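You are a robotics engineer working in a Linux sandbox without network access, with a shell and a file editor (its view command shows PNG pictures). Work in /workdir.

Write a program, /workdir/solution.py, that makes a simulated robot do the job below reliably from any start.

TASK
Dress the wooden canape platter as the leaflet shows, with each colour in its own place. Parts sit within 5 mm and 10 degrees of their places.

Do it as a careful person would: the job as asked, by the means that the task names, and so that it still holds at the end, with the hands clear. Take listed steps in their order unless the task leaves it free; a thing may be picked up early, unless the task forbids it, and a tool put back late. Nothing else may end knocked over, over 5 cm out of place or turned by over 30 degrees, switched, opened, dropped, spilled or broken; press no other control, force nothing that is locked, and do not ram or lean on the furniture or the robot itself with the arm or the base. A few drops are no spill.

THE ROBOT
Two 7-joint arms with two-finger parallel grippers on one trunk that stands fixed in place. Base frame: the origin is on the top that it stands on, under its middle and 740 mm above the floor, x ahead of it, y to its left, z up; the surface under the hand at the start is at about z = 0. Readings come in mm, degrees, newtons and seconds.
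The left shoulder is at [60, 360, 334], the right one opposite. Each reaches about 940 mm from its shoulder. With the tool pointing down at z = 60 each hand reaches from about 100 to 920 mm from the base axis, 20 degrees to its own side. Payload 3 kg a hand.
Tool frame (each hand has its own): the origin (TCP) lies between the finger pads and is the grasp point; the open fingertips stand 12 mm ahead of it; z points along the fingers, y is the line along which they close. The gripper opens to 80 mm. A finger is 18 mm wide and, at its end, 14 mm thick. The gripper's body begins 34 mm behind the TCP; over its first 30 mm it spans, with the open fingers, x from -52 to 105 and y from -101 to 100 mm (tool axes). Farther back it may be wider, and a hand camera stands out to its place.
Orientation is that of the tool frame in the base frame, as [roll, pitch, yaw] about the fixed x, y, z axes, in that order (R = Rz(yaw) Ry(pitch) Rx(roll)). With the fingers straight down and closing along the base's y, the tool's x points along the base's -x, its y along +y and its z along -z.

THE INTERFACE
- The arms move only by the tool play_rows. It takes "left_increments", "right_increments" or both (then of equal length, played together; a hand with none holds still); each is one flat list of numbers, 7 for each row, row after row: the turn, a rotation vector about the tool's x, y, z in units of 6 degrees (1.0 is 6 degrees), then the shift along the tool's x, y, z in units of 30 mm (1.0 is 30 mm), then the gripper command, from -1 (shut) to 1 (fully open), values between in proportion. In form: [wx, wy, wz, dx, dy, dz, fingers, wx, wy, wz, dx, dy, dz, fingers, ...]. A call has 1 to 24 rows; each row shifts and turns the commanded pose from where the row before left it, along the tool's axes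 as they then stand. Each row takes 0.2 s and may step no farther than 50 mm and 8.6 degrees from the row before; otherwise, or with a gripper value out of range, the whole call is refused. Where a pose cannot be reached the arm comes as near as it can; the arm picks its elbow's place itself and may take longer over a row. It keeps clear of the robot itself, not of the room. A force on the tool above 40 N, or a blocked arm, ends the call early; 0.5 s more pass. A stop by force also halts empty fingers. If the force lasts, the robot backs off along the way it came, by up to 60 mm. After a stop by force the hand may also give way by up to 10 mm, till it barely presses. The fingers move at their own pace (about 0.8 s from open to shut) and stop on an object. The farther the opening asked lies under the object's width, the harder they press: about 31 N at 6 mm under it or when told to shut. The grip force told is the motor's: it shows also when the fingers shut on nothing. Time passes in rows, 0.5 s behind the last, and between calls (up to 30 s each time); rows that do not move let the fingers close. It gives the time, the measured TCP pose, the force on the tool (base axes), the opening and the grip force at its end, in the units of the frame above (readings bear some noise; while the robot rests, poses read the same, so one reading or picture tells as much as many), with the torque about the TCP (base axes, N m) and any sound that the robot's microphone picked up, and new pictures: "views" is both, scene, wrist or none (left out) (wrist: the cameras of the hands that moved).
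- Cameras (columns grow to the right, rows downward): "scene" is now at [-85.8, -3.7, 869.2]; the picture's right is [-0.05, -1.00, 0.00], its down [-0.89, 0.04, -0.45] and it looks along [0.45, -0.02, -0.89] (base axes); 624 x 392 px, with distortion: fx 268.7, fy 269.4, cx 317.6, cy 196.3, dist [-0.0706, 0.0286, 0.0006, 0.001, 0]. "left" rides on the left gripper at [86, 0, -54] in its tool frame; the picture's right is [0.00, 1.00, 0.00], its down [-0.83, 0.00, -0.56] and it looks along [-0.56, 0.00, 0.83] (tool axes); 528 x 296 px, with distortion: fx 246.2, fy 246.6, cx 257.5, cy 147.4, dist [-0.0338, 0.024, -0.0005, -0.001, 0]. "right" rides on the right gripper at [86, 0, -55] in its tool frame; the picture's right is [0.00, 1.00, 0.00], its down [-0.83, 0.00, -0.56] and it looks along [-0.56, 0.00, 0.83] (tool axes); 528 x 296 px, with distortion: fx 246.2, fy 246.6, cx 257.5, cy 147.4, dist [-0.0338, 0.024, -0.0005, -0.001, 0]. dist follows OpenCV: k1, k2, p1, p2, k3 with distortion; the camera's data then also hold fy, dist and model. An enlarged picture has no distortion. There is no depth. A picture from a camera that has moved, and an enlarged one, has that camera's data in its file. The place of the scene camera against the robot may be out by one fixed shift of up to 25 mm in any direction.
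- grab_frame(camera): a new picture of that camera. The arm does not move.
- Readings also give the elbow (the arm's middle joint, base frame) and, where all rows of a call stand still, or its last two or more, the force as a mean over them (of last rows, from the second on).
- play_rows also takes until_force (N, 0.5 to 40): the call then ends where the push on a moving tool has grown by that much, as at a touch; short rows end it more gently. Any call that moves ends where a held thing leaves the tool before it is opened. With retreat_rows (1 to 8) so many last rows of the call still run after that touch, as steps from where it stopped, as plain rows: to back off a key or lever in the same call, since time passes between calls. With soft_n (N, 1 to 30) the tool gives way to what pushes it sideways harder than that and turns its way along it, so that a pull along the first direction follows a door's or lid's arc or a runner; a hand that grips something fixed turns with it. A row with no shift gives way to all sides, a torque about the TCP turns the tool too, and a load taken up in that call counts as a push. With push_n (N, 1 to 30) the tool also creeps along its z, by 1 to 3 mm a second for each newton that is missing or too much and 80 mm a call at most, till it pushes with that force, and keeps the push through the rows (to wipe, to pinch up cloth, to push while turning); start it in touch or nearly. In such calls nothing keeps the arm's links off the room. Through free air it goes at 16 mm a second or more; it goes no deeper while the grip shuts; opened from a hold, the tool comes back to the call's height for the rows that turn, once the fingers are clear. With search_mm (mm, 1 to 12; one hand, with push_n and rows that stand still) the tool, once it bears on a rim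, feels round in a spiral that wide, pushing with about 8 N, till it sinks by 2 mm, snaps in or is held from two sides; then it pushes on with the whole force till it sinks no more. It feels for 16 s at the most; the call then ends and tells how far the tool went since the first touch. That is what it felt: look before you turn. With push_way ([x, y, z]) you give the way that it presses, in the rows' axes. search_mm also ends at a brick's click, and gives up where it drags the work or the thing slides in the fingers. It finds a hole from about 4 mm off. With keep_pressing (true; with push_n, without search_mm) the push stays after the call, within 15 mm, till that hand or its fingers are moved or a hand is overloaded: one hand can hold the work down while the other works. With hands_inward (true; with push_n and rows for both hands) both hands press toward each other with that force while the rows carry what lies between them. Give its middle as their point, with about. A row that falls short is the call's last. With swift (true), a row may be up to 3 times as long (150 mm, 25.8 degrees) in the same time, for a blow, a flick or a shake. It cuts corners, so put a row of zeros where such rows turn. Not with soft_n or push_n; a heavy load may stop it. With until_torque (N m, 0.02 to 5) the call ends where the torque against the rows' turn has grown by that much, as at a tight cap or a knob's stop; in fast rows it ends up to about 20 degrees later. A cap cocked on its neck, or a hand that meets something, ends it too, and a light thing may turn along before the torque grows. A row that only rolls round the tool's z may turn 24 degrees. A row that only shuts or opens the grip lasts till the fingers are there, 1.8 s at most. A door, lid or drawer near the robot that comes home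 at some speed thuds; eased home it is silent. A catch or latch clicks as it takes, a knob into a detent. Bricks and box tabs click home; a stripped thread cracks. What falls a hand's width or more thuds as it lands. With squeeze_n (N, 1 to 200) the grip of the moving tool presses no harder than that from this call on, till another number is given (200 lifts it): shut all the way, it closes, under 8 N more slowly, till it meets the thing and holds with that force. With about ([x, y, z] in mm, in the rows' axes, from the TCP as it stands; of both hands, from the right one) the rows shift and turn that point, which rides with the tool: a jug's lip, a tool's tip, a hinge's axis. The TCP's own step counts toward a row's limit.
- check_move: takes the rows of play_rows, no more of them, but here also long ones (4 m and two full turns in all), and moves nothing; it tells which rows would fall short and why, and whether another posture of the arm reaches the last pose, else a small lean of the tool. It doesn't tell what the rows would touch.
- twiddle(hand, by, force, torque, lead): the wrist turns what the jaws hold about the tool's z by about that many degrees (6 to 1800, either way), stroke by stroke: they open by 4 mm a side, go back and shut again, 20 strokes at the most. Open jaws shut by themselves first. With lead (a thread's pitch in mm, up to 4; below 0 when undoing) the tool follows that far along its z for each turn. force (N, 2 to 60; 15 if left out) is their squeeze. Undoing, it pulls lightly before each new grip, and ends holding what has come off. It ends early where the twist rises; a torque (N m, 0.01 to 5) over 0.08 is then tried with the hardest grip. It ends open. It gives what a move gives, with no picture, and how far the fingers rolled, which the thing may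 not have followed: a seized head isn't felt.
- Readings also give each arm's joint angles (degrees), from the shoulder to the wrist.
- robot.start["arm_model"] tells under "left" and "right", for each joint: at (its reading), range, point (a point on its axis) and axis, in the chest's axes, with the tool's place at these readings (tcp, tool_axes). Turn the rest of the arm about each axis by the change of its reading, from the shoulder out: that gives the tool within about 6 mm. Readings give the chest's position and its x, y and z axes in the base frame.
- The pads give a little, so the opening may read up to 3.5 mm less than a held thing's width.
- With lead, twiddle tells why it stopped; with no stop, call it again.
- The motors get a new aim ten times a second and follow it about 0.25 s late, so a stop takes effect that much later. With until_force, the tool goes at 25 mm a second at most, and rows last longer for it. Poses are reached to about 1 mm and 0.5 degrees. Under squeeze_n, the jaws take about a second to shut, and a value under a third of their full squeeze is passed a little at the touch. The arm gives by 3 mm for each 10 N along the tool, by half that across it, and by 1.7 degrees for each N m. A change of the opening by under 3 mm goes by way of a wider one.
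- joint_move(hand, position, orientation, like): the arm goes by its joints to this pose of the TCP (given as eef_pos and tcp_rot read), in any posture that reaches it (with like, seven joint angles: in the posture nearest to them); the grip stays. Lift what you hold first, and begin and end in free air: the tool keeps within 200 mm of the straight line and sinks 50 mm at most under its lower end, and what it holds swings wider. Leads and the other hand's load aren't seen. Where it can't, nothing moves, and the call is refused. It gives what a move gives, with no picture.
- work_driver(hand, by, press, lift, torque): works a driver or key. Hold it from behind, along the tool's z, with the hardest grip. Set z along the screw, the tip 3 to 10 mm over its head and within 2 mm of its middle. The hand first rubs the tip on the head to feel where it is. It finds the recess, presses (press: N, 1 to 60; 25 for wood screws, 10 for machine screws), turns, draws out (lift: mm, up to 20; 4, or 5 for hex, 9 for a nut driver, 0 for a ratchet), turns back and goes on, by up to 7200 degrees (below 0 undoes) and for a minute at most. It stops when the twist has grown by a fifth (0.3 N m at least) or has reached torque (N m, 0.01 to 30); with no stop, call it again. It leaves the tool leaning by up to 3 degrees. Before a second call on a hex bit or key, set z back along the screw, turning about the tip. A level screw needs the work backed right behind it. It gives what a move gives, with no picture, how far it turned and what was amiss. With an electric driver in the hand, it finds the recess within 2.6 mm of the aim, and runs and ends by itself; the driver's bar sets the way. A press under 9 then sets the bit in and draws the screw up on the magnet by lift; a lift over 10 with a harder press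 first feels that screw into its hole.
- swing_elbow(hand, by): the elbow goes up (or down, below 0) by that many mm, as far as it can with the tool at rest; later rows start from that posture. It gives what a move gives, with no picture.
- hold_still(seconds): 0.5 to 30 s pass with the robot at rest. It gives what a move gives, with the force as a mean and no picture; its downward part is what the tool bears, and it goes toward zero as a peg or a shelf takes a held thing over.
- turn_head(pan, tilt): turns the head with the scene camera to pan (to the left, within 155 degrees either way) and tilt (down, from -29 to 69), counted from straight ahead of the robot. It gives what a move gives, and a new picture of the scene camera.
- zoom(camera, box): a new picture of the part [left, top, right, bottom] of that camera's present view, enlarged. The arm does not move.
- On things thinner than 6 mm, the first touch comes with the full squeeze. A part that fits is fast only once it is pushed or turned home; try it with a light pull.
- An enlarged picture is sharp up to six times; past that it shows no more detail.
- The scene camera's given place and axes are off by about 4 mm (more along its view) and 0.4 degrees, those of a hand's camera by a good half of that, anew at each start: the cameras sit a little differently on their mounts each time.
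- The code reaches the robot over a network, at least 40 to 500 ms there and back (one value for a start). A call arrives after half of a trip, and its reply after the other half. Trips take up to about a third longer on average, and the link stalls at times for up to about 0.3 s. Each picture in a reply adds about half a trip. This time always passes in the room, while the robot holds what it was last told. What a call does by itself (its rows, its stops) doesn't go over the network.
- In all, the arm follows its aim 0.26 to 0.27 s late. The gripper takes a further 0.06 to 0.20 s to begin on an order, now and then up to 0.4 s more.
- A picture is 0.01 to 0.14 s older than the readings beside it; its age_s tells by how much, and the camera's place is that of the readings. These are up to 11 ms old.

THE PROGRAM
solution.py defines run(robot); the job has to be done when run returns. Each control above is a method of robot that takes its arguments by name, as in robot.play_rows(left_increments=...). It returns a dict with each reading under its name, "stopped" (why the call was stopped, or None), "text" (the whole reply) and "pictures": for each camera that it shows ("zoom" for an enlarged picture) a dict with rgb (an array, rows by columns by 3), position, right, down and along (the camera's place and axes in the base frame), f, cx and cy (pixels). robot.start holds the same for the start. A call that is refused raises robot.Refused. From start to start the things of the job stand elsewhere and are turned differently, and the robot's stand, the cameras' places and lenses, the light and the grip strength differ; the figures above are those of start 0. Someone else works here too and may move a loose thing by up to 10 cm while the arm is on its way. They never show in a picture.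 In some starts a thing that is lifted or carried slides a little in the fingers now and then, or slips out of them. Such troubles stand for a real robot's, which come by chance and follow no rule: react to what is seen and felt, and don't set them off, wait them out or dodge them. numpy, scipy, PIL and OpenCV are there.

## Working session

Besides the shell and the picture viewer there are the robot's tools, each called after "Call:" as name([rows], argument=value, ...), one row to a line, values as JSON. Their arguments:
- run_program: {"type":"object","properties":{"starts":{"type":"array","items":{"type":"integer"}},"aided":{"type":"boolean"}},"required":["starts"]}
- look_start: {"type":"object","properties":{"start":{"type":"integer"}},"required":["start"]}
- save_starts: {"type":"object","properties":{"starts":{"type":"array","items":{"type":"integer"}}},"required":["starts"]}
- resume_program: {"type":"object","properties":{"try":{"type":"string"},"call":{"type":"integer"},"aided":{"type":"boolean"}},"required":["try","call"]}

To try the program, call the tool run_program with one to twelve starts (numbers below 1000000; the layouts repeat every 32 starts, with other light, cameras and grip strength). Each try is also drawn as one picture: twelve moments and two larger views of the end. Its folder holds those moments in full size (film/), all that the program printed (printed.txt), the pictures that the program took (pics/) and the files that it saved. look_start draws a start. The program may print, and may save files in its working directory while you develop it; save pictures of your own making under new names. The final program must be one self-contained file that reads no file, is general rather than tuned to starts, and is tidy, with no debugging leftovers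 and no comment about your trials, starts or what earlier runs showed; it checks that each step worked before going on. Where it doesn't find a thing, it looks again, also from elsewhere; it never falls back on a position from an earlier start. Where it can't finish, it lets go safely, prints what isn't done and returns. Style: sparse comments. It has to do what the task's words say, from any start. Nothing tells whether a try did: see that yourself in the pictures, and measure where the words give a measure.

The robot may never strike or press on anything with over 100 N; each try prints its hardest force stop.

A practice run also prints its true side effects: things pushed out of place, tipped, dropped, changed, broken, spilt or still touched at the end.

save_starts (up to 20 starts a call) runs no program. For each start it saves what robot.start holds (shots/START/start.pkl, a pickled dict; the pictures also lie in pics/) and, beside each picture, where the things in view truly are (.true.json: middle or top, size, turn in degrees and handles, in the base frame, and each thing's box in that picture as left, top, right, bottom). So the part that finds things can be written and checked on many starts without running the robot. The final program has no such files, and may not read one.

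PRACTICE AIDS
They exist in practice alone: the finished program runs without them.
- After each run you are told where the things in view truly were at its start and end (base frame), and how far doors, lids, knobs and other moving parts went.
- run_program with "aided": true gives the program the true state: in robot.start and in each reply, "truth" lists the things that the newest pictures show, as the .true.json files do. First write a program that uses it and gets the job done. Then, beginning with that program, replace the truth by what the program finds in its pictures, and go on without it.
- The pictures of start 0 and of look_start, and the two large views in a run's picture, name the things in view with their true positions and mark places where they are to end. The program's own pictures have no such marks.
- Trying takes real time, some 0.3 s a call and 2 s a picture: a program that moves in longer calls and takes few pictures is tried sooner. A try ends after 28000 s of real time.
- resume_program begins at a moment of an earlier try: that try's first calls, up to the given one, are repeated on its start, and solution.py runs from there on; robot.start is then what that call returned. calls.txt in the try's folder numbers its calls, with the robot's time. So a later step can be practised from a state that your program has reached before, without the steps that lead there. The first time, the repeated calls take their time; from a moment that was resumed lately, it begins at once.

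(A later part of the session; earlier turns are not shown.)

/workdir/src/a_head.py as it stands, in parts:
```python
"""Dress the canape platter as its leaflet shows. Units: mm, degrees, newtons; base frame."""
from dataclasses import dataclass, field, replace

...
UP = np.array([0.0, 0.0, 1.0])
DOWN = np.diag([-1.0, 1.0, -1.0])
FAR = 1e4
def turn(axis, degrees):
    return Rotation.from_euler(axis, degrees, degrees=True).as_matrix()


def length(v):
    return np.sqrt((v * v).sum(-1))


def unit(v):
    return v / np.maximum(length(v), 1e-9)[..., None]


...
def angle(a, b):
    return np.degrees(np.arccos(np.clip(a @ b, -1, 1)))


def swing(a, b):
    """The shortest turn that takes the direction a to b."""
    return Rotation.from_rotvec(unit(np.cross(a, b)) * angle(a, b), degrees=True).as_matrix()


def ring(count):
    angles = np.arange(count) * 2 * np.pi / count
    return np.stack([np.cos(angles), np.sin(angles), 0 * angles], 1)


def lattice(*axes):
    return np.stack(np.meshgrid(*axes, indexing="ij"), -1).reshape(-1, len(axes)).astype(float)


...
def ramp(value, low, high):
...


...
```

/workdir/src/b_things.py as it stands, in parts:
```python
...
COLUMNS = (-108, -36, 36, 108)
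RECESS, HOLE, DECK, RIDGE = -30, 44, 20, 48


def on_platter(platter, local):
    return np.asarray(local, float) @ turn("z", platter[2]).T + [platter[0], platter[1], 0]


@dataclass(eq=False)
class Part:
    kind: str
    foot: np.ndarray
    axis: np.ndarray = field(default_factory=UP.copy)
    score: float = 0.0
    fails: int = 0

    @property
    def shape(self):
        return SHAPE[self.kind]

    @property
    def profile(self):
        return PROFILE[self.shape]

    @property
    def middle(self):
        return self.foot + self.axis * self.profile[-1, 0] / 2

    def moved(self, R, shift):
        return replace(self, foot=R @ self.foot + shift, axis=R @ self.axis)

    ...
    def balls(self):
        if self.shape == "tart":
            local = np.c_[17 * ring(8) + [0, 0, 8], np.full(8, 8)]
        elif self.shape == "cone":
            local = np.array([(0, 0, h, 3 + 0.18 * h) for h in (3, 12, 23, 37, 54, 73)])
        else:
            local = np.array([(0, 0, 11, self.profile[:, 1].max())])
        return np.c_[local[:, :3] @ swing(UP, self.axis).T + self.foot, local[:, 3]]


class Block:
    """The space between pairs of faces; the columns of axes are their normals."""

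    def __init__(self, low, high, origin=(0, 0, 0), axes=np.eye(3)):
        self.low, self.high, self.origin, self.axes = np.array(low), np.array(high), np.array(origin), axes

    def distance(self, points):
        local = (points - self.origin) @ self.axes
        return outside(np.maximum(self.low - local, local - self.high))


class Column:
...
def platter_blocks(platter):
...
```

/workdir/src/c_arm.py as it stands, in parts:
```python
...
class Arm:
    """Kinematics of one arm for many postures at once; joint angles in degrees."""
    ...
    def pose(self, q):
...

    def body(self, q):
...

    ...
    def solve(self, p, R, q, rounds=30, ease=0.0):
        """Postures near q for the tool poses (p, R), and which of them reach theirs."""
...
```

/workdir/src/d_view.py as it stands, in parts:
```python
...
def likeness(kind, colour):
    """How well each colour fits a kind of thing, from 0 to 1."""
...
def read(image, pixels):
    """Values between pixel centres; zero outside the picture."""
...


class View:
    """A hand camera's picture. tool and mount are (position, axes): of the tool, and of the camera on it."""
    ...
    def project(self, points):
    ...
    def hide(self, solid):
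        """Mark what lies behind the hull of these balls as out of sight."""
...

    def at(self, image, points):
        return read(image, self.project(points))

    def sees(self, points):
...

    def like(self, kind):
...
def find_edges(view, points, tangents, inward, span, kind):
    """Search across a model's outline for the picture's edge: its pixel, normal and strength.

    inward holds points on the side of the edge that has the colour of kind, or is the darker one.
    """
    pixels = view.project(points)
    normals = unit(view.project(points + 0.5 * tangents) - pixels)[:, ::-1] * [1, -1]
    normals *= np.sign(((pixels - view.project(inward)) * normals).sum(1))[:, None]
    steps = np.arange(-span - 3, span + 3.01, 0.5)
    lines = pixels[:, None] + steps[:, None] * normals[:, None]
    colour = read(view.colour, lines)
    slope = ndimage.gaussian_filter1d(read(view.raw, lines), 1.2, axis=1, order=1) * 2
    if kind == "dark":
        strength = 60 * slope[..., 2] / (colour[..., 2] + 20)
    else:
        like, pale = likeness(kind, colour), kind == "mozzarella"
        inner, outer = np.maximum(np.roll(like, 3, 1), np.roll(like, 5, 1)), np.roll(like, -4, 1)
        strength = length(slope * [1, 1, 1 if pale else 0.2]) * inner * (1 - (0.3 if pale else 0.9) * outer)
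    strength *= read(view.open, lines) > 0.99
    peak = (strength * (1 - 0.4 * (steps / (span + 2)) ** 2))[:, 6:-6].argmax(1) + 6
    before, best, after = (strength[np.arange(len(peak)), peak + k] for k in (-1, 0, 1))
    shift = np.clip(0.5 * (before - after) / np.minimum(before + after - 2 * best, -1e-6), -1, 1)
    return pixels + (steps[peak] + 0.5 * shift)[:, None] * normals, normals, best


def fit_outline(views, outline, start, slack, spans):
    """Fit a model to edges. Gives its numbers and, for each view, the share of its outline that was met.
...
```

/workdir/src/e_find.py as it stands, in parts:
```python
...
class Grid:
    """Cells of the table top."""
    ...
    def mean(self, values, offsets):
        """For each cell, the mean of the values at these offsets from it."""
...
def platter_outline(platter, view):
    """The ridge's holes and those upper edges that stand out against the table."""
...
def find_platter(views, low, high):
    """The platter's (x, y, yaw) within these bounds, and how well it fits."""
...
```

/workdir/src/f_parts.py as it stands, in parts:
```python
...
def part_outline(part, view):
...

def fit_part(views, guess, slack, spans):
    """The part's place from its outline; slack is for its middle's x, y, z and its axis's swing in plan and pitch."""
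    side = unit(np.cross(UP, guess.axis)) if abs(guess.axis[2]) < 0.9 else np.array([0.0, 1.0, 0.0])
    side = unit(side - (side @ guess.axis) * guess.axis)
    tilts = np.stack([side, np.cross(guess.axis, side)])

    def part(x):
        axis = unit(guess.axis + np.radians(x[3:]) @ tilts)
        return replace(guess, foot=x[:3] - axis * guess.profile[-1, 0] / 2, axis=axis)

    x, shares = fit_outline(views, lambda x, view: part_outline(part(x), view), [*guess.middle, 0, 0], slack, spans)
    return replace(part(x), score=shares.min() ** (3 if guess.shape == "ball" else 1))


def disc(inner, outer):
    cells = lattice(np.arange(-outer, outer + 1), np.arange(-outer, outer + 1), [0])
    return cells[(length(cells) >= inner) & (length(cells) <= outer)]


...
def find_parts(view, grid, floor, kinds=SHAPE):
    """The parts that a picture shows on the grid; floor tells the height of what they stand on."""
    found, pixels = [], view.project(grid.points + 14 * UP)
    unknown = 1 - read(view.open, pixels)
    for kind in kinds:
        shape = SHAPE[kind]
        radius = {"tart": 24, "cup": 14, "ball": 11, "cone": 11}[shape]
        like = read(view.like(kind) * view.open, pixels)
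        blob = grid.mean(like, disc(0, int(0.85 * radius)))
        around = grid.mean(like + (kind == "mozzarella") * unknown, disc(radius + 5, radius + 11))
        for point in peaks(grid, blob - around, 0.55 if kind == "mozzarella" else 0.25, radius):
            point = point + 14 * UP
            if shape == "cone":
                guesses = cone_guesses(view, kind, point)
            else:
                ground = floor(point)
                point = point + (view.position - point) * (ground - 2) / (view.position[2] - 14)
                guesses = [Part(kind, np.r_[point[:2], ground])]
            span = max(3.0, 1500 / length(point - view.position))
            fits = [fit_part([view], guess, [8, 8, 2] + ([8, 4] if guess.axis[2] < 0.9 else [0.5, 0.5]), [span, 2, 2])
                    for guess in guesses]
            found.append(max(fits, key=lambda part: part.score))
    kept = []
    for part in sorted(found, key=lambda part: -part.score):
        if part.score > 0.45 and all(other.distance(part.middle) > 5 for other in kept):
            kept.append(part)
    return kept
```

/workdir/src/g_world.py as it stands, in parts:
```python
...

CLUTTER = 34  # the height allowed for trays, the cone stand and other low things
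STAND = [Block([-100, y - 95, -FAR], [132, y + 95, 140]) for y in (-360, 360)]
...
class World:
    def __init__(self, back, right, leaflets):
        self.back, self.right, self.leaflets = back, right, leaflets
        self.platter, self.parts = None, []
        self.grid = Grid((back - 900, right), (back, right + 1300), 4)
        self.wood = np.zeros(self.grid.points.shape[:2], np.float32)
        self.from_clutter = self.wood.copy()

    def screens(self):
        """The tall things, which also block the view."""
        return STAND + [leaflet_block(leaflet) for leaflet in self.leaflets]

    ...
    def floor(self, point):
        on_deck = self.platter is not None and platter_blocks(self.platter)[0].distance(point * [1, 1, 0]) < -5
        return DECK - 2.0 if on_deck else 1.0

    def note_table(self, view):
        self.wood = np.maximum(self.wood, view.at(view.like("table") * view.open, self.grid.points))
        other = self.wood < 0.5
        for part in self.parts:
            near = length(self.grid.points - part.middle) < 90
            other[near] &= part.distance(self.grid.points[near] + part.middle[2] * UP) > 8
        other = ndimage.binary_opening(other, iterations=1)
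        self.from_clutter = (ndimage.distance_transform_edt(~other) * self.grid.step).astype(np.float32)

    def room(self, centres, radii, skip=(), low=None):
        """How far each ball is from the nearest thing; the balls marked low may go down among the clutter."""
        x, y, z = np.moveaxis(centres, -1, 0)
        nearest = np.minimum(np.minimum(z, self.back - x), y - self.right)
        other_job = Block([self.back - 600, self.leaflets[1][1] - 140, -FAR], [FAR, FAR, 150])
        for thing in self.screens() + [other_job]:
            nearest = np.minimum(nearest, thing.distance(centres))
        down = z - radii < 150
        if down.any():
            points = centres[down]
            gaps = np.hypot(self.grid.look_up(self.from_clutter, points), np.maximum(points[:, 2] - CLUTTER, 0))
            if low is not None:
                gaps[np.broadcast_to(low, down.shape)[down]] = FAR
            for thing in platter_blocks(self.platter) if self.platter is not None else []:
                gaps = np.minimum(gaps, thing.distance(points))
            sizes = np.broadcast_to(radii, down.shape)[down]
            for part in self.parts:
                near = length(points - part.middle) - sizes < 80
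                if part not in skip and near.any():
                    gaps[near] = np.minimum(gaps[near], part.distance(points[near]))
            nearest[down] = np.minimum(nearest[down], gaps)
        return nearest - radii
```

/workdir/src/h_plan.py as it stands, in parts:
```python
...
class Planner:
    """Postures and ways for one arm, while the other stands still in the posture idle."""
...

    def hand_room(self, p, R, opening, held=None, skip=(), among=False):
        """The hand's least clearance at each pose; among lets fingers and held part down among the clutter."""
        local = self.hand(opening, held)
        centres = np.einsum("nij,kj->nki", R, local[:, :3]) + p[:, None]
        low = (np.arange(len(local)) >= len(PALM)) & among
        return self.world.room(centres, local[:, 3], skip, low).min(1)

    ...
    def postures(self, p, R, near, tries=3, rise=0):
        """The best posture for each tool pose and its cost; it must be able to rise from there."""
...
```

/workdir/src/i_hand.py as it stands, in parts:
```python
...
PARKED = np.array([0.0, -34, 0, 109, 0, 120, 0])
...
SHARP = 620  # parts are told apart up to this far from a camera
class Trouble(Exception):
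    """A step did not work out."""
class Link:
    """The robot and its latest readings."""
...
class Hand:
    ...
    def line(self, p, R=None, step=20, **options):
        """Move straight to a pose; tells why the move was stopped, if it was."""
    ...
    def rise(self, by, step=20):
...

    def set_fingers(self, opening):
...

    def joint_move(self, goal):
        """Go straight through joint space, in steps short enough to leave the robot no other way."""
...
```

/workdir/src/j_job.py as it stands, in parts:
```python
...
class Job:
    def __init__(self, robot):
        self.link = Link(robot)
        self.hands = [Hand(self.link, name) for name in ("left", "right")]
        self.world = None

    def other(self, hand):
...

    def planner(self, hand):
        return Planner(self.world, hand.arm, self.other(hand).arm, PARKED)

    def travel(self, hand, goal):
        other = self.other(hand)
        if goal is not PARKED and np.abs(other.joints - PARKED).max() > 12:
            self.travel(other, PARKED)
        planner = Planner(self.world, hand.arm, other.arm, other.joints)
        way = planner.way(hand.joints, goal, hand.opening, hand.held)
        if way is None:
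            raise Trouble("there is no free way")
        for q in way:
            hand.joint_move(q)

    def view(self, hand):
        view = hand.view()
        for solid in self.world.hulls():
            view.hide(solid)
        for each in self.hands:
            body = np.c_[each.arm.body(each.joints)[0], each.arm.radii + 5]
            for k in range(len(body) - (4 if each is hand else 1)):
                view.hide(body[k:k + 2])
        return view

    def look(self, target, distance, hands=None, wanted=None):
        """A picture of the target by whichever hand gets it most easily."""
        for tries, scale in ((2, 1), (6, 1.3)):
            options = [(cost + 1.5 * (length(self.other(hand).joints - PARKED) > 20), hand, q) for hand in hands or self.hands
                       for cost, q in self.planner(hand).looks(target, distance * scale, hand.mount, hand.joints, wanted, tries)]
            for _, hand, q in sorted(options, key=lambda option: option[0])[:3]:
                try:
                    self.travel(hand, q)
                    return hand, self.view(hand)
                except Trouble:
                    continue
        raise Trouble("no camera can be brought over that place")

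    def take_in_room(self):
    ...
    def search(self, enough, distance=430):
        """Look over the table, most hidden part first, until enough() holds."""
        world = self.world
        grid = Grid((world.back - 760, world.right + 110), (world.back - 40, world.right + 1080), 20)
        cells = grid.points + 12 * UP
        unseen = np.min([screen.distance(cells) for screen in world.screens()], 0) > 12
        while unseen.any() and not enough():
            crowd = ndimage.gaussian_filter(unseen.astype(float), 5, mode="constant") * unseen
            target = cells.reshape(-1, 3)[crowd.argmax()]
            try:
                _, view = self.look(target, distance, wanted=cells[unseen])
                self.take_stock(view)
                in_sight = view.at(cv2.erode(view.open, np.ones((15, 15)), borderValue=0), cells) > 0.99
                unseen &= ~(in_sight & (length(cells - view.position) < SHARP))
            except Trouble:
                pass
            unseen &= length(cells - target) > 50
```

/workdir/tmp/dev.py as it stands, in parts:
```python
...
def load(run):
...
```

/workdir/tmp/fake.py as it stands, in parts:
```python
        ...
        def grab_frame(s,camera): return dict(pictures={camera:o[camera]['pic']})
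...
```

View /workdir/tmp/g.png

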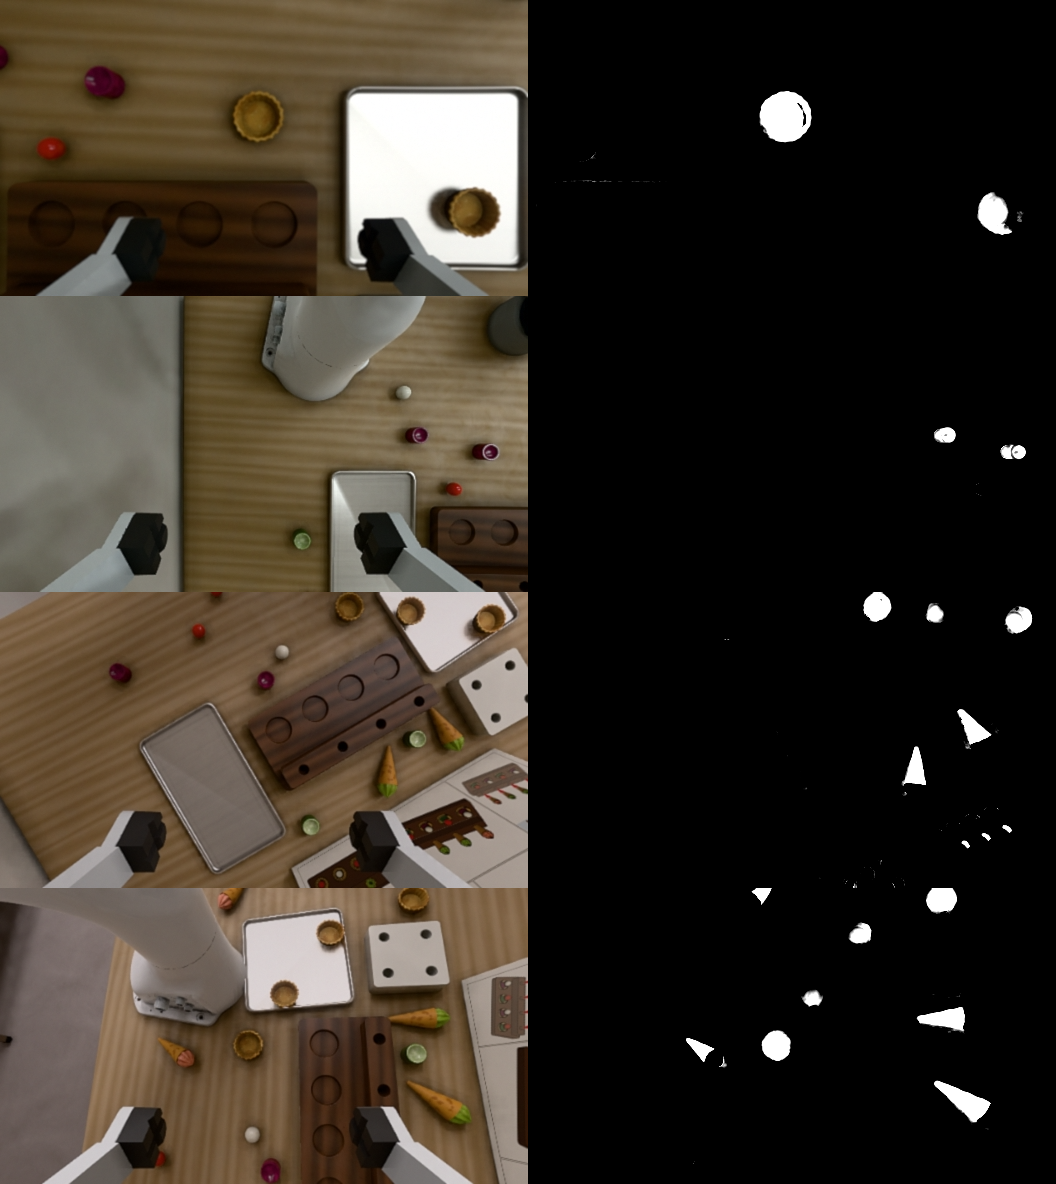

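```bash
cd /workdir; python - <<'E'
def sub(p,a,b):
    s=open(p).read(); assert s.count(a)==1,(p,a,s.count(a)); open(p,'w').write(s.replace(a,b))
sub('src/d_view.py','''        strength = length(slope * [1, 1, 1 if pale''','''        if kind == "tart":  # the glare of a tray fades pastry to the table's colour
            wood = likeness("table", colour)
            inner = np.maximum(inner, 0.6 * np.roll(wood, 4, 1) * (1 - np.roll(wood, -4, 1)))
        strength = length(slope * [1, 1, 1 if pale''')
sub('src/d_view.py','''    def at(self, image, points):''','''    def without(self, parts):
        view = copy(self)
        view.open = self.open.copy()
        for part in parts:
            view.hide(part.balls() + [0, 0, 0, 1])
        return view

    def at(self, image, points):''')
sub('src/a_head.py','from dataclasses','from copy import copy\nfrom dataclasses')
sub('src/b_things.py','''RECESS, HOLE, DECK, RIDGE = -30, 44, 20, 48
''','''RECESS, HOLE, DECK, RIDGE = -30, 44, 20, 48

# The leaflet's steps in their order: the row, the height of the parts' feet, and what goes in each column.
STEPS = [(RECESS, 15, ("tart", "tart", "tart", "tart")),
         (RECESS, 18, ("beetroot", "cucumber", "beetroot", "cucumber")),
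         (RECESS, 33, ("mozzarella", "tomato", "mozzarella", "tomato")),
         (HOLE, 20, ("salmon", "avocado", "avocado", "salmon"))]
''')
sub('src/b_things.py','''    score: float = 0.0
    fails: int = 0
''','''    score: float = 0.0
    seen_from: float = FAR
''')
sub('src/b_things.py','''    def moved(self, R, shift):''','''    @property
    def width(self):
        return 2 * self.profile[:, 1].max()

    def moved(self, R, shift):''')
sub('src/b_things.py','''[(0, 0, 11, self.profile[:, 1].max())]''','''[(0, 0, 11, self.width / 2)]''')
sub('src/b_things.py','''class Block:''','''@dataclass(eq=False)
class Slot:
    kind: str
    local: tuple
    filled: bool = False


class Block:''')
s=open('src/f_parts.py').read()
old=s[s.index('def fit_part'):s.index('def disc')]
new='''def fit_part(views, guess, slack, spans, axes=None):
    """The part's place from its outline; slack is for shifts along the axes and swings about their y and across it."""
    if axes is None:
        axes = turn("z", np.degrees(np.arctan2(guess.axis[1], guess.axis[0])))
    side = unit(axes[:, 1] - (axes[:, 1] @ guess.axis) * guess.axis)
    swings = np.stack([np.cross(guess.axis, side), side])

    def part(x):
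        axis = unit(guess.axis + np.radians(x[3:]) @ swings)
        return replace(guess, foot=guess.middle + axes @ x[:3] - axis * guess.profile[-1, 0] / 2, axis=axis)

    x, shares = fit_outline(views, lambda x, view: part_outline(part(x), view), np.zeros(5), slack, spans)
    score = shares.min() ** (3 if guess.shape == "ball" else 1)
    return replace(part(x), score=score, seen_from=length(views[-1].position - guess.middle))


'''
s=s.replace(old,new).replace("([8, 4] if guess.axis[2] < 0.9","([4, 8] if guess.axis[2] < 0.9")
open('src/f_parts.py','w').write(s)

sub('src/g_world.py','CLUTTER = 34','CLUTTER = 34')
sub('src/g_world.py','''        self.platter, self.parts = None, []
''','''        self.platter, self.loose, self.bumps = None, [], []
        self.slots = [Slot(kind, (x, y, z)) for y, z, kinds in STEPS for x, kind in zip(COLUMNS, kinds)]
''')
sub('src/g_world.py','''    def screens(self):''','''    def place(self, slot):
        return Part(slot.kind, on_platter(self.platter, slot.local))

    @property
    def placed(self):
        return [self.place(slot) for slot in self.slots if slot.filled]

    def lacking(self):
        """The kinds of which fewer parts are known than are still needed."""
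        needed = [slot.kind for slot in self.slots if not slot.filled]
        return {kind for kind in needed if needed.count(kind) > sum(part.kind == kind for part in self.loose)}

    def screens(self):''')
sub('src/g_world.py','''    def note_table(self, view):''','''    def take_stock(self, view):
        """Bring the loose parts up to date with what this picture shows."""
        grid = Grid(np.maximum(view.position[:2] - 520, self.grid.low),
                    np.minimum(view.position[:2] + 520, self.grid.points[-1, -1, :2]), 2.5)
        view = view.without(self.placed)
        found = [part for part in find_parts(view, grid, self.floor) if part.seen_from < SHARP]
        for old in list(self.loose):
            distance = length(old.middle - view.position)
            plain = view.sees(old.balls()[:, None, :3] + 20 * ring(6)).all() and distance < max(1.2 * old.seen_from, 380)
            twins = [new for new in found if new.kind == old.kind and old.distance(new.middle) < 10]
            if plain:
                self.loose.remove(old)
            else:
                found = [new for new in found if new not in twins]
        self.loose += found
        self.note_table(view)

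    def note_table(self, view):''')
sub('src/g_world.py','''        for part in self.parts:
            near = length(self.grid''','''        for part in self.loose:
            near = length(self.grid''')
sub('src/g_world.py','def room(self, centres, radii, skip=(), low=None):','def room(self, centres, radii, low=None):')
sub('src/g_world.py','''            for thing in platter_blocks(self.platter) if self.platter is not None else []:''','''            for thing in platter_blocks(self.platter) + self.bumps:''')
sub('src/g_world.py','''            for part in self.parts:
                near = length(points - part.middle) - sizes < 80
                if part not in skip and near.any():''','''            for part in self.loose + self.placed:
                near = length(points - part.middle) - sizes < 80
                if near.any():''')
sub('src/g_world.py','on_deck = self.platter is not None and platter_blocks','on_deck = platter_blocks')
sub('src/h_plan.py','held=None, skip=(), among=False','held=None, among=False')
sub('src/h_plan.py','local[:, 3], skip, low)','local[:, 3], low)')
E
cat > src/h_zgrasp.py <<'E'


# ---------------------------------------------------------------- planning a pick and a set-down

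HOVER = 65
PAD = 3  # the middle of the pads lies this far ahead of the TCP
TURNS = turn("z", np.arange(0, 360, 10)[:, None])


@dataclass
class Stop:
    """A pose down among the things, and the posture that hovers over it."""
    cost: float
    p: np.ndarray
    R: np.ndarray
    opening: float
    hover: np.ndarray


def holds(part):
    """Ways to hold a part, best first: (cost, the tool's tilt from its axis, the pads' height along it)."""
    if part.shape == "cone":
        steep = [(abs(tilt) / 20, tilt, 66) for tilt in (0, 18, -18)]
        flat = [(abs(abs(tilt) - 55) / 30 + abs(height - 55) / 7, tilt, height)
                for tilt in (-50, -35, 35, 50, 65, 80, 95) for height in (55, 48, 62)]
        return sorted(steep + flat)
    lowest = {"tart": 7, "cup": 14, "ball": 6}[part.shape]
    return [((tilt / 20) ** 2, tilt, lowest + 9 / np.cos(np.radians(tilt))) for tilt in (0, 14, -14, -26, 28, 42)]


def in_tool(part, p, R):
    return part.moved(R.T, -R.T @ p)


def upright(held, R, target):
    """The tool's pose, turned least from R, that puts the held part as target stands."""
    R = swing(R @ held.axis, target.axis) @ R
    return target.foot - R @ held.foot, R


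class Handler(Planner):
    def cramp(self, p, R, opening):
        """The cost of the straight way down to each pose; infinite where the hand would touch something."""
        cost = np.where(self.hand_room(p, R, opening, among=True) > 0.7, 0.0, np.inf)
        for lift in (7, 20, 35, 50):
            free = np.isfinite(cost)
            room = self.hand_room(p[free] + lift * UP, R[free], opening, among=True)
            cost[free] = np.maximum(cost[free], np.where(room > 2, 5 * np.exp(-room / 4), np.inf))
        return cost

    def best_stop(self, p, R, openings, costs, near):
        free = np.flatnonzero(np.isfinite(costs))
        if not len(free):
            return None
        q, cost = self.postures(p[free], R[free], near, rise=HOVER)
        k, j = (cost + costs[free]).argmin(), free[(cost + costs[free]).argmin()]
        if np.isinf(cost[k]):
            return None
        hover = self.arm.solve(p[j:j + 1] + HOVER * UP, R[j:j + 1], q[k:k + 1], 8)[0][0]
        return Stop(cost[k] + costs[j], p[j], R[j], openings[j], hover)

    def pick_up(self, part, tilt, height, near, rough=None):
        """The best pose for one hold; rough tells how uneven the ground looks at given points."""
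        R = swing(UP, part.axis) @ TURNS @ turn("y", tilt) @ DOWN
        R = R[(R[:, 2, 2] < -0.6) & (np.abs(R[:, 2, 1]) < 0.36)]
        p = part.foot + height * part.axis - PAD * R[:, :, 2]
        tips = lattice([-9, 9], [-part.width / 2 - 12, part.width / 2 + 12], [12])
        floor = max((part.balls()[:, 2] - part.balls()[:, 3]).min(), 0)
        p = p + np.maximum(floor + 2.5 - (p[:, 2] + (R[:, 2] @ tips.T).min(1)), 0)[:, None] * UP
        openings = np.minimum(part.width + np.array([24, 15, 9]), 80)
        costs = np.array([self.cramp(p, R, opening) for opening in openings]) + 10 * R[:, 2, 1] ** 2
        for cost, opening in zip(costs, openings if rough else ()):
            across = opening / 2 + np.array([0, 5, 10, 15])
            soles = lattice([-9, -3, 3, 9], np.r_[across, -across], [12])
            cost += rough(np.einsum("nij,kj->nki", R, soles) + p[:, None]).mean(1)
        return self.best_stop(p, R, openings[costs.argmin(0)], costs.min(0), near)

    def set_down(self, held, target, near):
        """The best pose for putting the held part at target, or as little above it as the fingers need."""
        R = TURNS @ swing(held.axis, target.axis)
        p, opening = target.foot - R @ held.foot, held.width + 11
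        drops = np.array([0, 1, 2, 3, 4.5])
        costs = np.array([self.cramp(p + drop * UP, R, opening) + (drop / 2) ** 2 for drop in drops])
        return self.best_stop(p + drops[costs.argmin(0), None] * UP, R, np.full(len(R), opening), costs.min(0), near)

    def transfer(self, part, target, near, rough=None):
        """The cost of the best way to bring a part to target, and its first stop; None if there is none."""
        best = None
        for cost, tilt, height in holds(part):
            if best and cost + 2.5 > best[0]:
                break
            first = self.pick_up(part, tilt, height, near, rough)
            second = first and self.set_down(in_tool(part, first.p, first.R), target, first.hover)
            if second and (not best or cost + first.cost + second.cost < best[0]):
                best = cost + first.cost + second.cost, first
        return best
E
cat > src/k_work.py <<'E'

    def locate_platter(self):
        world = self.world
        for reach, distance in ((130, 300), (300, 480)):
            corners = on_platter(world.platter, lattice(np.linspace(-150, 150, 7), [-70, 70], [DECK]))
            views = []
            for hand in sorted(self.hands, key=lambda hand: -length(hand.joints - PARKED)):
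                try:
                    views.append(self.look(corners.mean(0), distance, [hand], corners)[1])
                except Trouble:
                    continue
            if views:
                platter, share = find_platter(views, world.platter[:2] - reach, world.platter[:2] + reach)
                if share > 0.5:
                    world.platter = platter
                    views = [view.without(world.loose + world.placed) for view in views]
                    world.platter = fit_outline(views, platter_outline, platter, [3, 3, 1], [3, 2])[0]
                    return
        raise Trouble("the platter is not to be found")

    def platter_stands(self, view):
        world = self.world
        view = view.without(world.loose + world.placed)
        (points, tangents, _, _), = platter_outline(world.platter, view)
        seen = view.sees(points) & tangents.any(1)
        edges, _, strength = find_edges(view, points[seen], tangents[seen], platter_outline(world.platter, view)[0][2][seen], 8, "dark")
        misses = length(edges - view.project(points[seen])) * length(points[seen] - view.position) / view.focal[0]
        met = (misses < 2.5) & (strength > 2.5)
        note("stands", met.sum(), seen.sum())
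        return seen.sum() < 5 or met.mean() > 0.5

    def choose(self, parts, target, hands, rough=None):
        options = []
        for part in parts:
            for hand in hands:
                plan = self.planner(hand).transfer(part, target, hand.joints, rough)
                if plan:
                    switch = 1.5 * (length(self.other(hand).joints - PARKED) > 20)
                    options.append((plan[0] + switch + 3 * self.failures(part), hand, part, plan[1]))
            if options:
                break
        if not options:
            raise Trouble(f"no hand can bring a {target.kind} there")
        return min(options, key=lambda option: option[0])[1:]

    def failures(self, part):
        return sum(length(part.middle - place) < 25 for place in self.failed_at)

    def fetch(self, target):
        """Pick up a part for the target; tells with which hand."""
        world = self.world
        self.search(lambda: any(part.kind == target.kind for part in world.loose))
        parts = sorted((part for part in world.loose if part.kind == target.kind),
                       key=lambda part: (self.failures(part), length(part.middle - target.middle)))
        hand, part, _ = self.choose(parts, target, self.hands)
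        place = part.middle
        try:
            _, view = self.look(place, 250, [hand])
            world.take_stock(view)
            parts = [part for part in world.loose if part.kind == target.kind and length(part.middle - place) < 130]
            if not parts:
                raise Trouble(f"the {target.kind} is gone")
            parts.sort(key=lambda part: length(part.middle - place))
            hand, part, stop = self.choose(parts[:1], target, [hand], roughness(view))
            self.pick_up(hand, part, stop)
        except Trouble:
            self.failed_at.append(place)
            raise
        return hand

    def lower(self, hand, p, R):
        """Go down to a pose, feeling for a touch; tells how far above it the hand stopped."""
        hand.line(p + max(hand.pose[0][2] - p[2], 8) * UP, R)
        if not hand.line(p + 8 * UP, R, step=5, until_force=4):
            hand.line(p + 7 * UP, R)
            hand.line(p, R, step=1, until_force=3)
        note("lowered", hand.pose[0] - p)
        return hand.pose[0][2] - p[2]

    def pick_up(self, hand, part, stop):
        world = self.world
        self.travel(hand, stop.hover)
        hand.set_fingers(stop.opening)
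        view = self.view(hand)
        lying = part.axis[2] < 0.9
        seen = fit_part([view], part, [4, 4, 1.5] + ([2, 4] if lying else [0.5, 0.5]), [8, 4, 2])
        note("hover", seen, view)
        if seen.score < 0.4 or length(seen.middle - part.middle) > 6:
            raise Trouble(f"the {part.kind} is no longer where it was")
        R = swing(part.axis, seen.axis) @ stop.R
        p = seen.middle + R @ stop.R.T @ (stop.p - part.middle)
        p[2] = stop.p[2]
        if self.lower(hand, p, R) > 3:
            tips = lattice([0], [-stop.opening / 2 - 7, stop.opening / 2 + 7], [12]) @ R.T + hand.pose[0]
            world.bumps += [Column(x, y, 4, z) for x, y, z in tips]
            raise Trouble("the fingers met something")
        hand.set_fingers(0)
        note("shut", hand.opening)
        if abs(hand.opening - part.width + 1.5) > 5:
            raise Trouble(f"the {part.kind} was not caught")
        world.loose.remove(part)
        hand.held = in_tool(seen, *hand.pose)
        hand.held.foot[1] -= hand.held.middle[1]
        hand.rise(HOVER, step=10)
        self.check_hold(hand)

    def check_hold(self, hand):
        """Make sure of the held part and of how it sits in the fingers; gives the picture."""
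        if hand.opening < 10:
            raise Trouble(f"the {hand.held.kind} slipped out")
        view, (p, R) = self.view(hand, bare=True), hand.pose
        seen = fit_part([view], hand.held.moved(R, p), [3, 0.5, 3, 3, 1], [10, 5, 3], R)
        note("held", seen, view, hand)
        return view.without([seen])

    def set_down(self, hand, slot):
        world = self.world
        for _ in range(3):
            target = world.place(slot)
            stop = self.planner(hand).set_down(hand.held, target, hand.joints)
            if stop is None:
                raise Trouble("the hand cannot get to the place")
            drop = (stop.p + stop.R @ hand.held.foot - target.foot)[2]
            self.travel(hand, stop.hover)
            if not self.platter_stands(self.check_hold(hand)):
                self.locate_platter()
                continue
            p, R = upright(hand.held, stop.R, target)
            short = self.lower(hand, p + (drop or -1) * UP, R)
            if hand.opening < 10:
                raise Trouble(f"the {hand.held.kind} slipped out")
            if short < (10 if target.shape == "cone" else 4):
                hand.set_fingers(stop.opening)
                hand.held = None
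                hand.rise(HOVER, step=10)
                return
            hand.line(p + HOVER * UP, R)
        raise Trouble(f"the {slot.kind} does not go into its place")

    def sits(self, slot, view):
        target = self.world.place(slot)
        seen = fit_part([view], target, [3, 3, 1.5, 4, 4], [8, 4, 2])
        note("placed", seen, view, target)
        return seen.score > 0.35 and length(seen.middle - target.middle) < 4 and angle(seen.axis, UP) < 8

    def fill(self, slot):
        hand = self.fetch(self.world.place(slot))
        self.set_down(hand, slot)
        slot.filled = self.sits(slot, self.view(hand))
        slot.filled = True

    def let_go(self):
        for hand in self.hands:
            if hand.grip == 0:
                hand.set_fingers(hand.opening + 15)
                hand.held = None
            if hand.pose[0][2] < 75:
                hand.rise(HOVER)


def roughness(view):
    """A function that tells, for points on the table, how little they look like bare, even ground."""
    light = np.log(view.raw[..., 2] + 20)
    edges = np.hypot(*np.gradient(cv2.GaussianBlur(light, (0, 0), 1)))
    rough = 2 * (1 - view.like("table")) + 6 * ramp(cv2.dilate(edges, np.ones((3, 3))), 0.02, 0.1)
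    return lambda points: view.at(rough * view.open, points * [1, 1, 0] + 8 * UP)


def run(robot):
    job = Job(robot)
    job.take_in_room()
    job.locate_platter()
    job.search(lambda: not job.world.lacking())
    note("stock", job.world)
    for slot in job.world.slots:
        for _ in range(3):
            try:
                job.fill(slot)
                break
            except Trouble as trouble:
                print(trouble)
                job.let_go()
    for hand in job.hands:
        job.travel(hand, PARKED)
E
python - <<'E'
def sub(p,a,b):
    s=open(p).read(); assert s.count(a)==1,(p,a,s.count(a)); open(p,'w').write(s.replace(a,b))
sub('src/j_job.py','return Planner(self.world, hand.arm, self.other(hand).arm, PARKED)','return Handler(self.world, hand.arm, self.other(hand).arm, PARKED)')
sub('src/j_job.py','        self.world = None\n','        self.world, self.failed_at = None, []\n')
sub('src/j_job.py','self.take_stock(view)','world.take_stock(view)')
sub('src/j_job.py','def view(self, hand):','def view(self, hand, bare=False):')
sub('src/j_job.py','''                view.hide(body[k:k + 2])
        return view''','''                view.hide(body[k:k + 2])
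        p, R = hand.pose
        return view.without([hand.held.moved(R, p)] if hand.held and not bare else [])''')
sub('src/j_job.py','''            hand.joint_move(q)
''','''            hand.joint_move(q)
''')
sub('src/j_job.py','''        other = self.other(hand)
        if goal''','''        other = self.other(hand)
        if np.abs(hand.joints - goal).max() < 0.5:
            return
        if goal''')
sub('src/j_job.py','''                    self.travel(hand, q)
                    return''','''                    self.travel(hand, q)
                    if not hand.held:
                        hand.set_fingers(80)
                    return''')
E
cat > src/z_dev.py <<'E'


import pickle, time, traceback
np.set_printoptions(precision=1, suppress=True, linewidth=200)
LOG, LINES, JOB = [], [], []
KIND = {'tart shell': 'tart', 'beetroot cup': 'beetroot', 'cucumber cup': 'cucumber', 'mozzarella pearl': 'mozzarella', 'cherry tomato': 'tomato', 'salmon cone': 'salmon', 'avocado cone': 'avocado'}
_print = print
def log(*a):
    LINES.append(f"[{JOB[0].link.state['clock']:.0f}s v{len(LOG) - 1}] " + " ".join(str(x) for x in a) if JOB else str(a))
def print(*a):
    log("PRINT", *a); _print(*a)
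def _dev_view(self):
    reply = self.link.robot.grab_frame(camera=self.name)
    picture = reply["pictures"][self.name]
    view = View(picture, self.pose, self.opening, self.mount, self.tint)
    if self.tint is None:
        self.tint = view.tint
    LOG.append(dict(pic=picture, hand=self.name, r={k: v for k, v in self.link.state.items() if k not in ("pictures", "arm_model")}, truth=reply.get("truth"), mount=self.mount, tint=self.tint, view=view, notes=[]))
    return view
Hand.view = _dev_view
_call = Link.call
def _dev_call(self, control, **a):
    try:
        s = _call(self, control, **a)
    except Trouble as e:
        log("REFUSED", e); raise
    if control == "joint_move":
        d = np.array(self.state[a["hand"] + "_joint angles"]) - a["like"]
        if np.abs(d).max() > 8: log("posture", a["hand"], np.round(a["like"]), np.round(d))
    if s: log("stopped", control, s[:150])
    return s
Link.call = _dev_call
_init = Job.__init__
def _dev_init(self, robot):
    _init(self, robot); JOB.append(self)
Job.__init__ = _dev_init
def _true(part):
    T = [t for t in LOG[-1]["truth"] or [] if KIND.get(t["name"]) == part.kind]
    if not T: return None
    t = min(T, key=lambda t: length(part.middle - t["centre"]))
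    return t
def _cmp(part):
    t = _true(part)
    return "" if t is None else f"err {part.middle - t['centre']} true tilt {t.get('tilt')} yaw {t.get('yaw')}"
def _ty(part): return f"tilt {angle(part.axis, UP):.1f} yaw {np.degrees(np.arctan2(part.axis[1], part.axis[0])):.1f}"
def note(what, *a):
    if what in ("hover", "held", "placed"):
        part = a[0]; extra = ""
        LOG[-1]["notes"].append((what, part.kind, part.foot, part.axis))
        if what == "held":
            p, R = a[2].pose; prior = a[2].held.moved(R, p)
            LOG[-1]["notes"].append(("prior", part.kind, prior.foot, prior.axis))
            extra = f"| shift(tool) {(part.middle - prior.middle) @ R} prior {_ty(prior)} {_cmp(prior)[:24]} open {a[2].opening}"
        if what == "placed": extra = f"| off {part.middle - a[2].middle}"
        log(what, part.kind, LOG[-1]["hand"], part.middle, _ty(part), f"score {part.score:.2f}", _cmp(part), extra)
    elif what == "stock":
        log("platter", a[0].platter, [(t["centre"], t["yaw"]) for e in LOG for t in e["truth"] or [] if "platter" in t["name"]][-1:])
        for p in a[0].loose: log("  stock", p.kind, p.middle, _ty(p), f"{p.score:.2f} {p.seen_from:.0f}")
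    else:
        log(what, *a)
_run = run
def run(robot):
    t0 = time.time()
    try:
        _run(robot)
    except Exception:
        _print(traceback.format_exc()[-700:]); log(traceback.format_exc())
    finally:
        log("real", round(time.time() - t0), "cpu", round(time.process_time()))
        open("log.txt", "w").write("\n".join(LINES) + "\n")
        for e in LOG: e["open"] = e.pop("view").open.astype(np.uint8)
        w = JOB[0].world
        pickle.dump(dict(log=LOG, room=(w.back, w.right, w.leaflets, w.platter), wood=w.wood), open("out.pkl", "wb"))
E
mv src/h_zgrasp.py src/h_q_grasp.py; ls src; ./build.sh dev; df -h /workdir | tail -1
```

```text
a_head.py
b_things.py
c_arm.py
d_view.py
e_find.py
f_parts.py
g_world.py
h_plan.py
h_q_grasp.py
i_hand.py
j_job.py
k_work.py
z_dev.py
1415 solution.py
/dev/vda        252G  1.9G   80G   3% /
```

```bash
cd /workdir; cat > tmp/t.py <<'E'
exec(open('/workdir/tmp/dev.py').read())
def note(*a): pass
run=sys.argv[1]; s=int(run.split('start')[1])%32
o,V,w=load(run); st=pickle.load(open(f'shots/{s}/start.pkl','rb'))
arms={h:Arm(st,h) for h in ('left','right')}
for v in V[2:9]: w.take_stock(v)
print(w.lacking(),w.platter)
for p in w.loose: print(p.kind,p.middle,p.axis,round(p.score,2),round(p.seen_from))
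for slot in w.slots:
    tg=w.place(slot); parts=[p for p in w.loose if p.kind==slot.kind]
    if not parts: continue
    part=parts[0]
    for h in arms:
        t0=time.time(); H=Handler(w,arms[h],arms['left' if h=='right' else 'right'],PARKED)
        r=H.transfer(part,tg,PARKED)
        print(slot.kind,h,part.middle, r and (round(r[0],1),round(r[1].cost,1),r[1].p,r[1].R[:,2],r[1].opening),round(time.time()-t0,1))
    w.loose.remove(part); slot.filled=True
E
python tmp/t.py 010_start0
```

```text
Traceback (most recent call last):
  File "/workdir/tmp/t.py", line 1, in <module>
    exec(open('/workdir/tmp/dev.py').read())
    ~~~~^^^^^^^^^^^^^^^^^^^^^^^^^^^^^^^^^^^^
  File "<string>", line 2, in <module>
  File "/workdir/src/k_work.py", line 2
    def locate_platter(self):
IndentationError: unexpected indent
```

```bash
cd /workdir; sed -i "2s|.*|exec(compile(''.join(open(_f).read() for _f in sorted(glob.glob('/workdir/src/[a-y]_*.py'))),'/workdir/solution.py','exec'))|" tmp/dev.py; python tmp/t.py 010_start0
```

```text
set() [386.09  -0.16 -90.22]
tart [266.91   3.61   9.77] [0. 0. 1.] 1.0 441
beetroot [ 470.1  -262.94   11.81] [0. 0. 1.] 0.9 413
tart [370.75 266.73   9.46] [-0.  0.  1.] 1.0 460
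salmon [367.41 411.29  11.06] [0.98 0.17 0.1 ] 1.0 461
cucumber [265.02 -77.78  11.49] [-0. -0.  1.] 1.0 563
tomato [ 218.13 -396.99   11.59] [-0.  0.  1.] 1.0 429
tomato [ 213.86 -297.81   11.53] [ 0. -0.  1.] 1.0 450
mozzarella [ 181.27 -187.92   12.02] [0. 0. 1.] 1.0 539
mozzarella [ 102.04 -222.47   11.89] [0. 0. 1.] 1.0 561
avocado [207.55 103.12  11.21] [-0.97  0.04  0.24] 0.94 435
beetroot [127.16 -43.01  11.4 ] [0. 0. 1.] 0.9 465
tart [506.97 138.4    9.99] [ 0. -0.  1.] 1.0 428
tart [616.42 314.9    9.59] [-0. -0.  1.] 1.0 481
cucumber [498.16 -70.76  12.05] [0. 0. 1.] 1.0 467
salmon [512.12  52.46  10.92] [ 0.42 -0.89  0.18] 1.0 431
avocado [451.21 354.96  11.13] [ 0.94 -0.26  0.24] 0.92 490
tart left [266.91   3.61   9.77] (np.float64(2.9), np.float64(1.3), array([267.47,   3.14,  20.96]), array([-0.19,  0.16, -0.97]), np.float64(72.4)) 2.2
tart right [266.91   3.61   9.77] (np.float64(2.9), np.float64(1.3), array([267.47,   4.08,  20.96]), array([-0.19, -0.16, -0.97]), np.float64(72.4)) 2.0
tart left [370.75 266.73   9.46] (np.float64(3.1), np.float64(1.5), array([371.46, 266.61,  20.65]), array([-0.24,  0.04, -0.97]), np.float64(72.4)) 3.0
tart right [370.75 266.73   9.46] (np.float64(3.2), np.float64(1.4), array([371.37, 267.1 ,  20.65]), array([-0.21, -0.12, -0.97]), np.float64(72.4)) 3.1
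tart left [506.97 138.4    9.99] (np.float64(2.7), np.float64(1.1), array([507.68, 138.52,  21.18]), array([-0.24, -0.04, -0.97]), np.float64(72.4)) 2.0
tart right [506.97 138.4    9.99] (np.float64(3.0), np.float64(1.2), array([507.65, 138.64,  21.18]), array([-0.23, -0.08, -0.97]), np.float64(72.4)) 2.5
tart left [616.42 314.9    9.59] (np.float64(2.6), np.float64(1.0), array([617.13, 315.01,  20.77]), array([-0.24, -0.04, -0.97]), np.float64(72.4)) 2.1
tart right [616.42 314.9    9.59] None 2.5
beetroot left [ 470.1  -262.94   11.81] (np.float64(3.9), np.float64(1.5), array([ 470.8 , -262.68,   26.99]), array([-0.23, -0.08, -0.97]), np.float64(52.4)) 3.4
beetroot right [ 470.1  -262.94   11.81] (np.float64(3.0), np.float64(1.1), array([ 470.83, -262.81,   26.99]), array([-0.24, -0.04, -0.97]), np.float64(52.4)) 3.4
cucumber left [265.02 -77.78  11.49] (np.float64(3.0), np.float64(1.2), array([265.48, -78.33,  26.68]), array([-0.16,  0.19, -0.97]), np.float64(52.4)) 2.0
cucumber right [265.02 -77.78  11.49] (np.float64(3.4), np.float64(1.5), array([265.64, -77.41,  26.68]), array([-0.21, -0.12, -0.97]), np.float64(52.4)) 3.2
beetroot left [127.16 -43.01  11.4 ] (np.float64(3.7), np.float64(1.9), array([127.85, -43.24,  26.58]), array([-0.23,  0.08, -0.97]), np.float64(52.4)) 2.3
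beetroot right [127.16 -43.01  11.4 ] (np.float64(4.8), np.float64(2.9), array([127.85, -42.75,  26.58]), array([-0.23, -0.08, -0.97]), np.float64(52.4)) 4.5
cucumber left [498.16 -70.76  12.05] (np.float64(2.9), np.float64(1.1), array([498.86, -71.01,  27.24]), array([-0.23,  0.08, -0.97]), np.float64(52.4)) 1.9
cucumber right [498.16 -70.76  12.05] (np.float64(2.9), np.float64(1.1), array([498.8 , -70.4 ,  27.24]), array([-0.21, -0.12, -0.97]), np.float64(52.4)) 2.0
mozzarella left [ 181.27 -187.92   12.02] (np.float64(3.7), np.float64(1.6), array([ 182.  , -187.92,   19.37]), array([-0.24, -0.  , -0.97]), np.float64(46.57703787755872)) 3.1
mozzarella right [ 181.27 -187.92   12.02] (np.float64(7.4), np.float64(1.5), array([ 181.62, -185.94,   21.52]), array([-0.12, -0.66, -0.74]), np.float64(46.57703787755872)) 4.7
tomato left [ 218.13 -396.99   11.59] (np.float64(6.8), np.float64(3.1), array([ 219.51, -396.74,   19.59]), array([-0.46, -0.08, -0.88]), np.float64(46.57703787755872)) 3.2
tomato right [ 218.13 -396.99   11.59] (np.float64(7.6), np.float64(1.9), array([ 220.14, -396.98,   21.08]), array([-0.67, -0.  , -0.74]), np.float64(46.57703787755872)) 3.5
mozzarella left [ 102.04 -222.47   11.89] (np.float64(5.4), np.float64(2.1), array([ 102.89, -221.47,   19.76]), array([-0.28, -0.34, -0.9 ]), np.float64(46.57703787755872)) 1.5
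mozzarella right [ 102.04 -222.47   11.89] None 0.9
tomato left [ 213.86 -297.81   11.53] (np.float64(3.9), np.float64(2.1), array([ 214.49, -297.45,   18.87]), array([-0.21, -0.12, -0.97]), np.float64(46.57703787755872)) 1.9
tomato right [ 213.86 -297.81   11.53] (np.float64(8.1), np.float64(4.7), array([ 214.57, -297.69,   18.87]), array([-0.24, -0.04, -0.97]), np.float64(46.57703787755872)) 3.2
salmon left [367.41 411.29  11.06] (np.float64(3.1), np.float64(1.2), array([378.87, 413.34,  17.54]), array([-0.55, -0.1 , -0.83]), np.float64(55.6)) 0.7
salmon right [367.41 411.29  11.06] None 1.8
avocado left [207.55 103.12  11.21] (np.float64(5.5), np.float64(3.8), array([196.53, 103.27,  20.68]), array([ 0.44,  0.08, -0.89]), np.float64(55.6)) 9.4
avocado right [207.55 103.12  11.21] (np.float64(3.8), np.float64(2.3), array([196.55, 103.67,  18.33]), array([ 0.44, -0.05, -0.9 ]), np.float64(55.6)) 5.0
avocado left [451.21 354.96  11.13] (np.float64(3.1), np.float64(1.4), array([461.89, 352.23,  19.39]), array([-0.44,  0.06, -0.9 ]), np.float64(55.6)) 1.8
avocado right [451.21 354.96  11.13] (np.float64(11.3), np.float64(3.4), array([466.85, 350.4 ,  18.23]), array([ 0.09,  0.07, -0.99]), np.float64(55.6)) 3.7
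salmon left [512.12  52.46  10.92] None 1.0
salmon right [512.12  52.46  10.92] None 1.0
```

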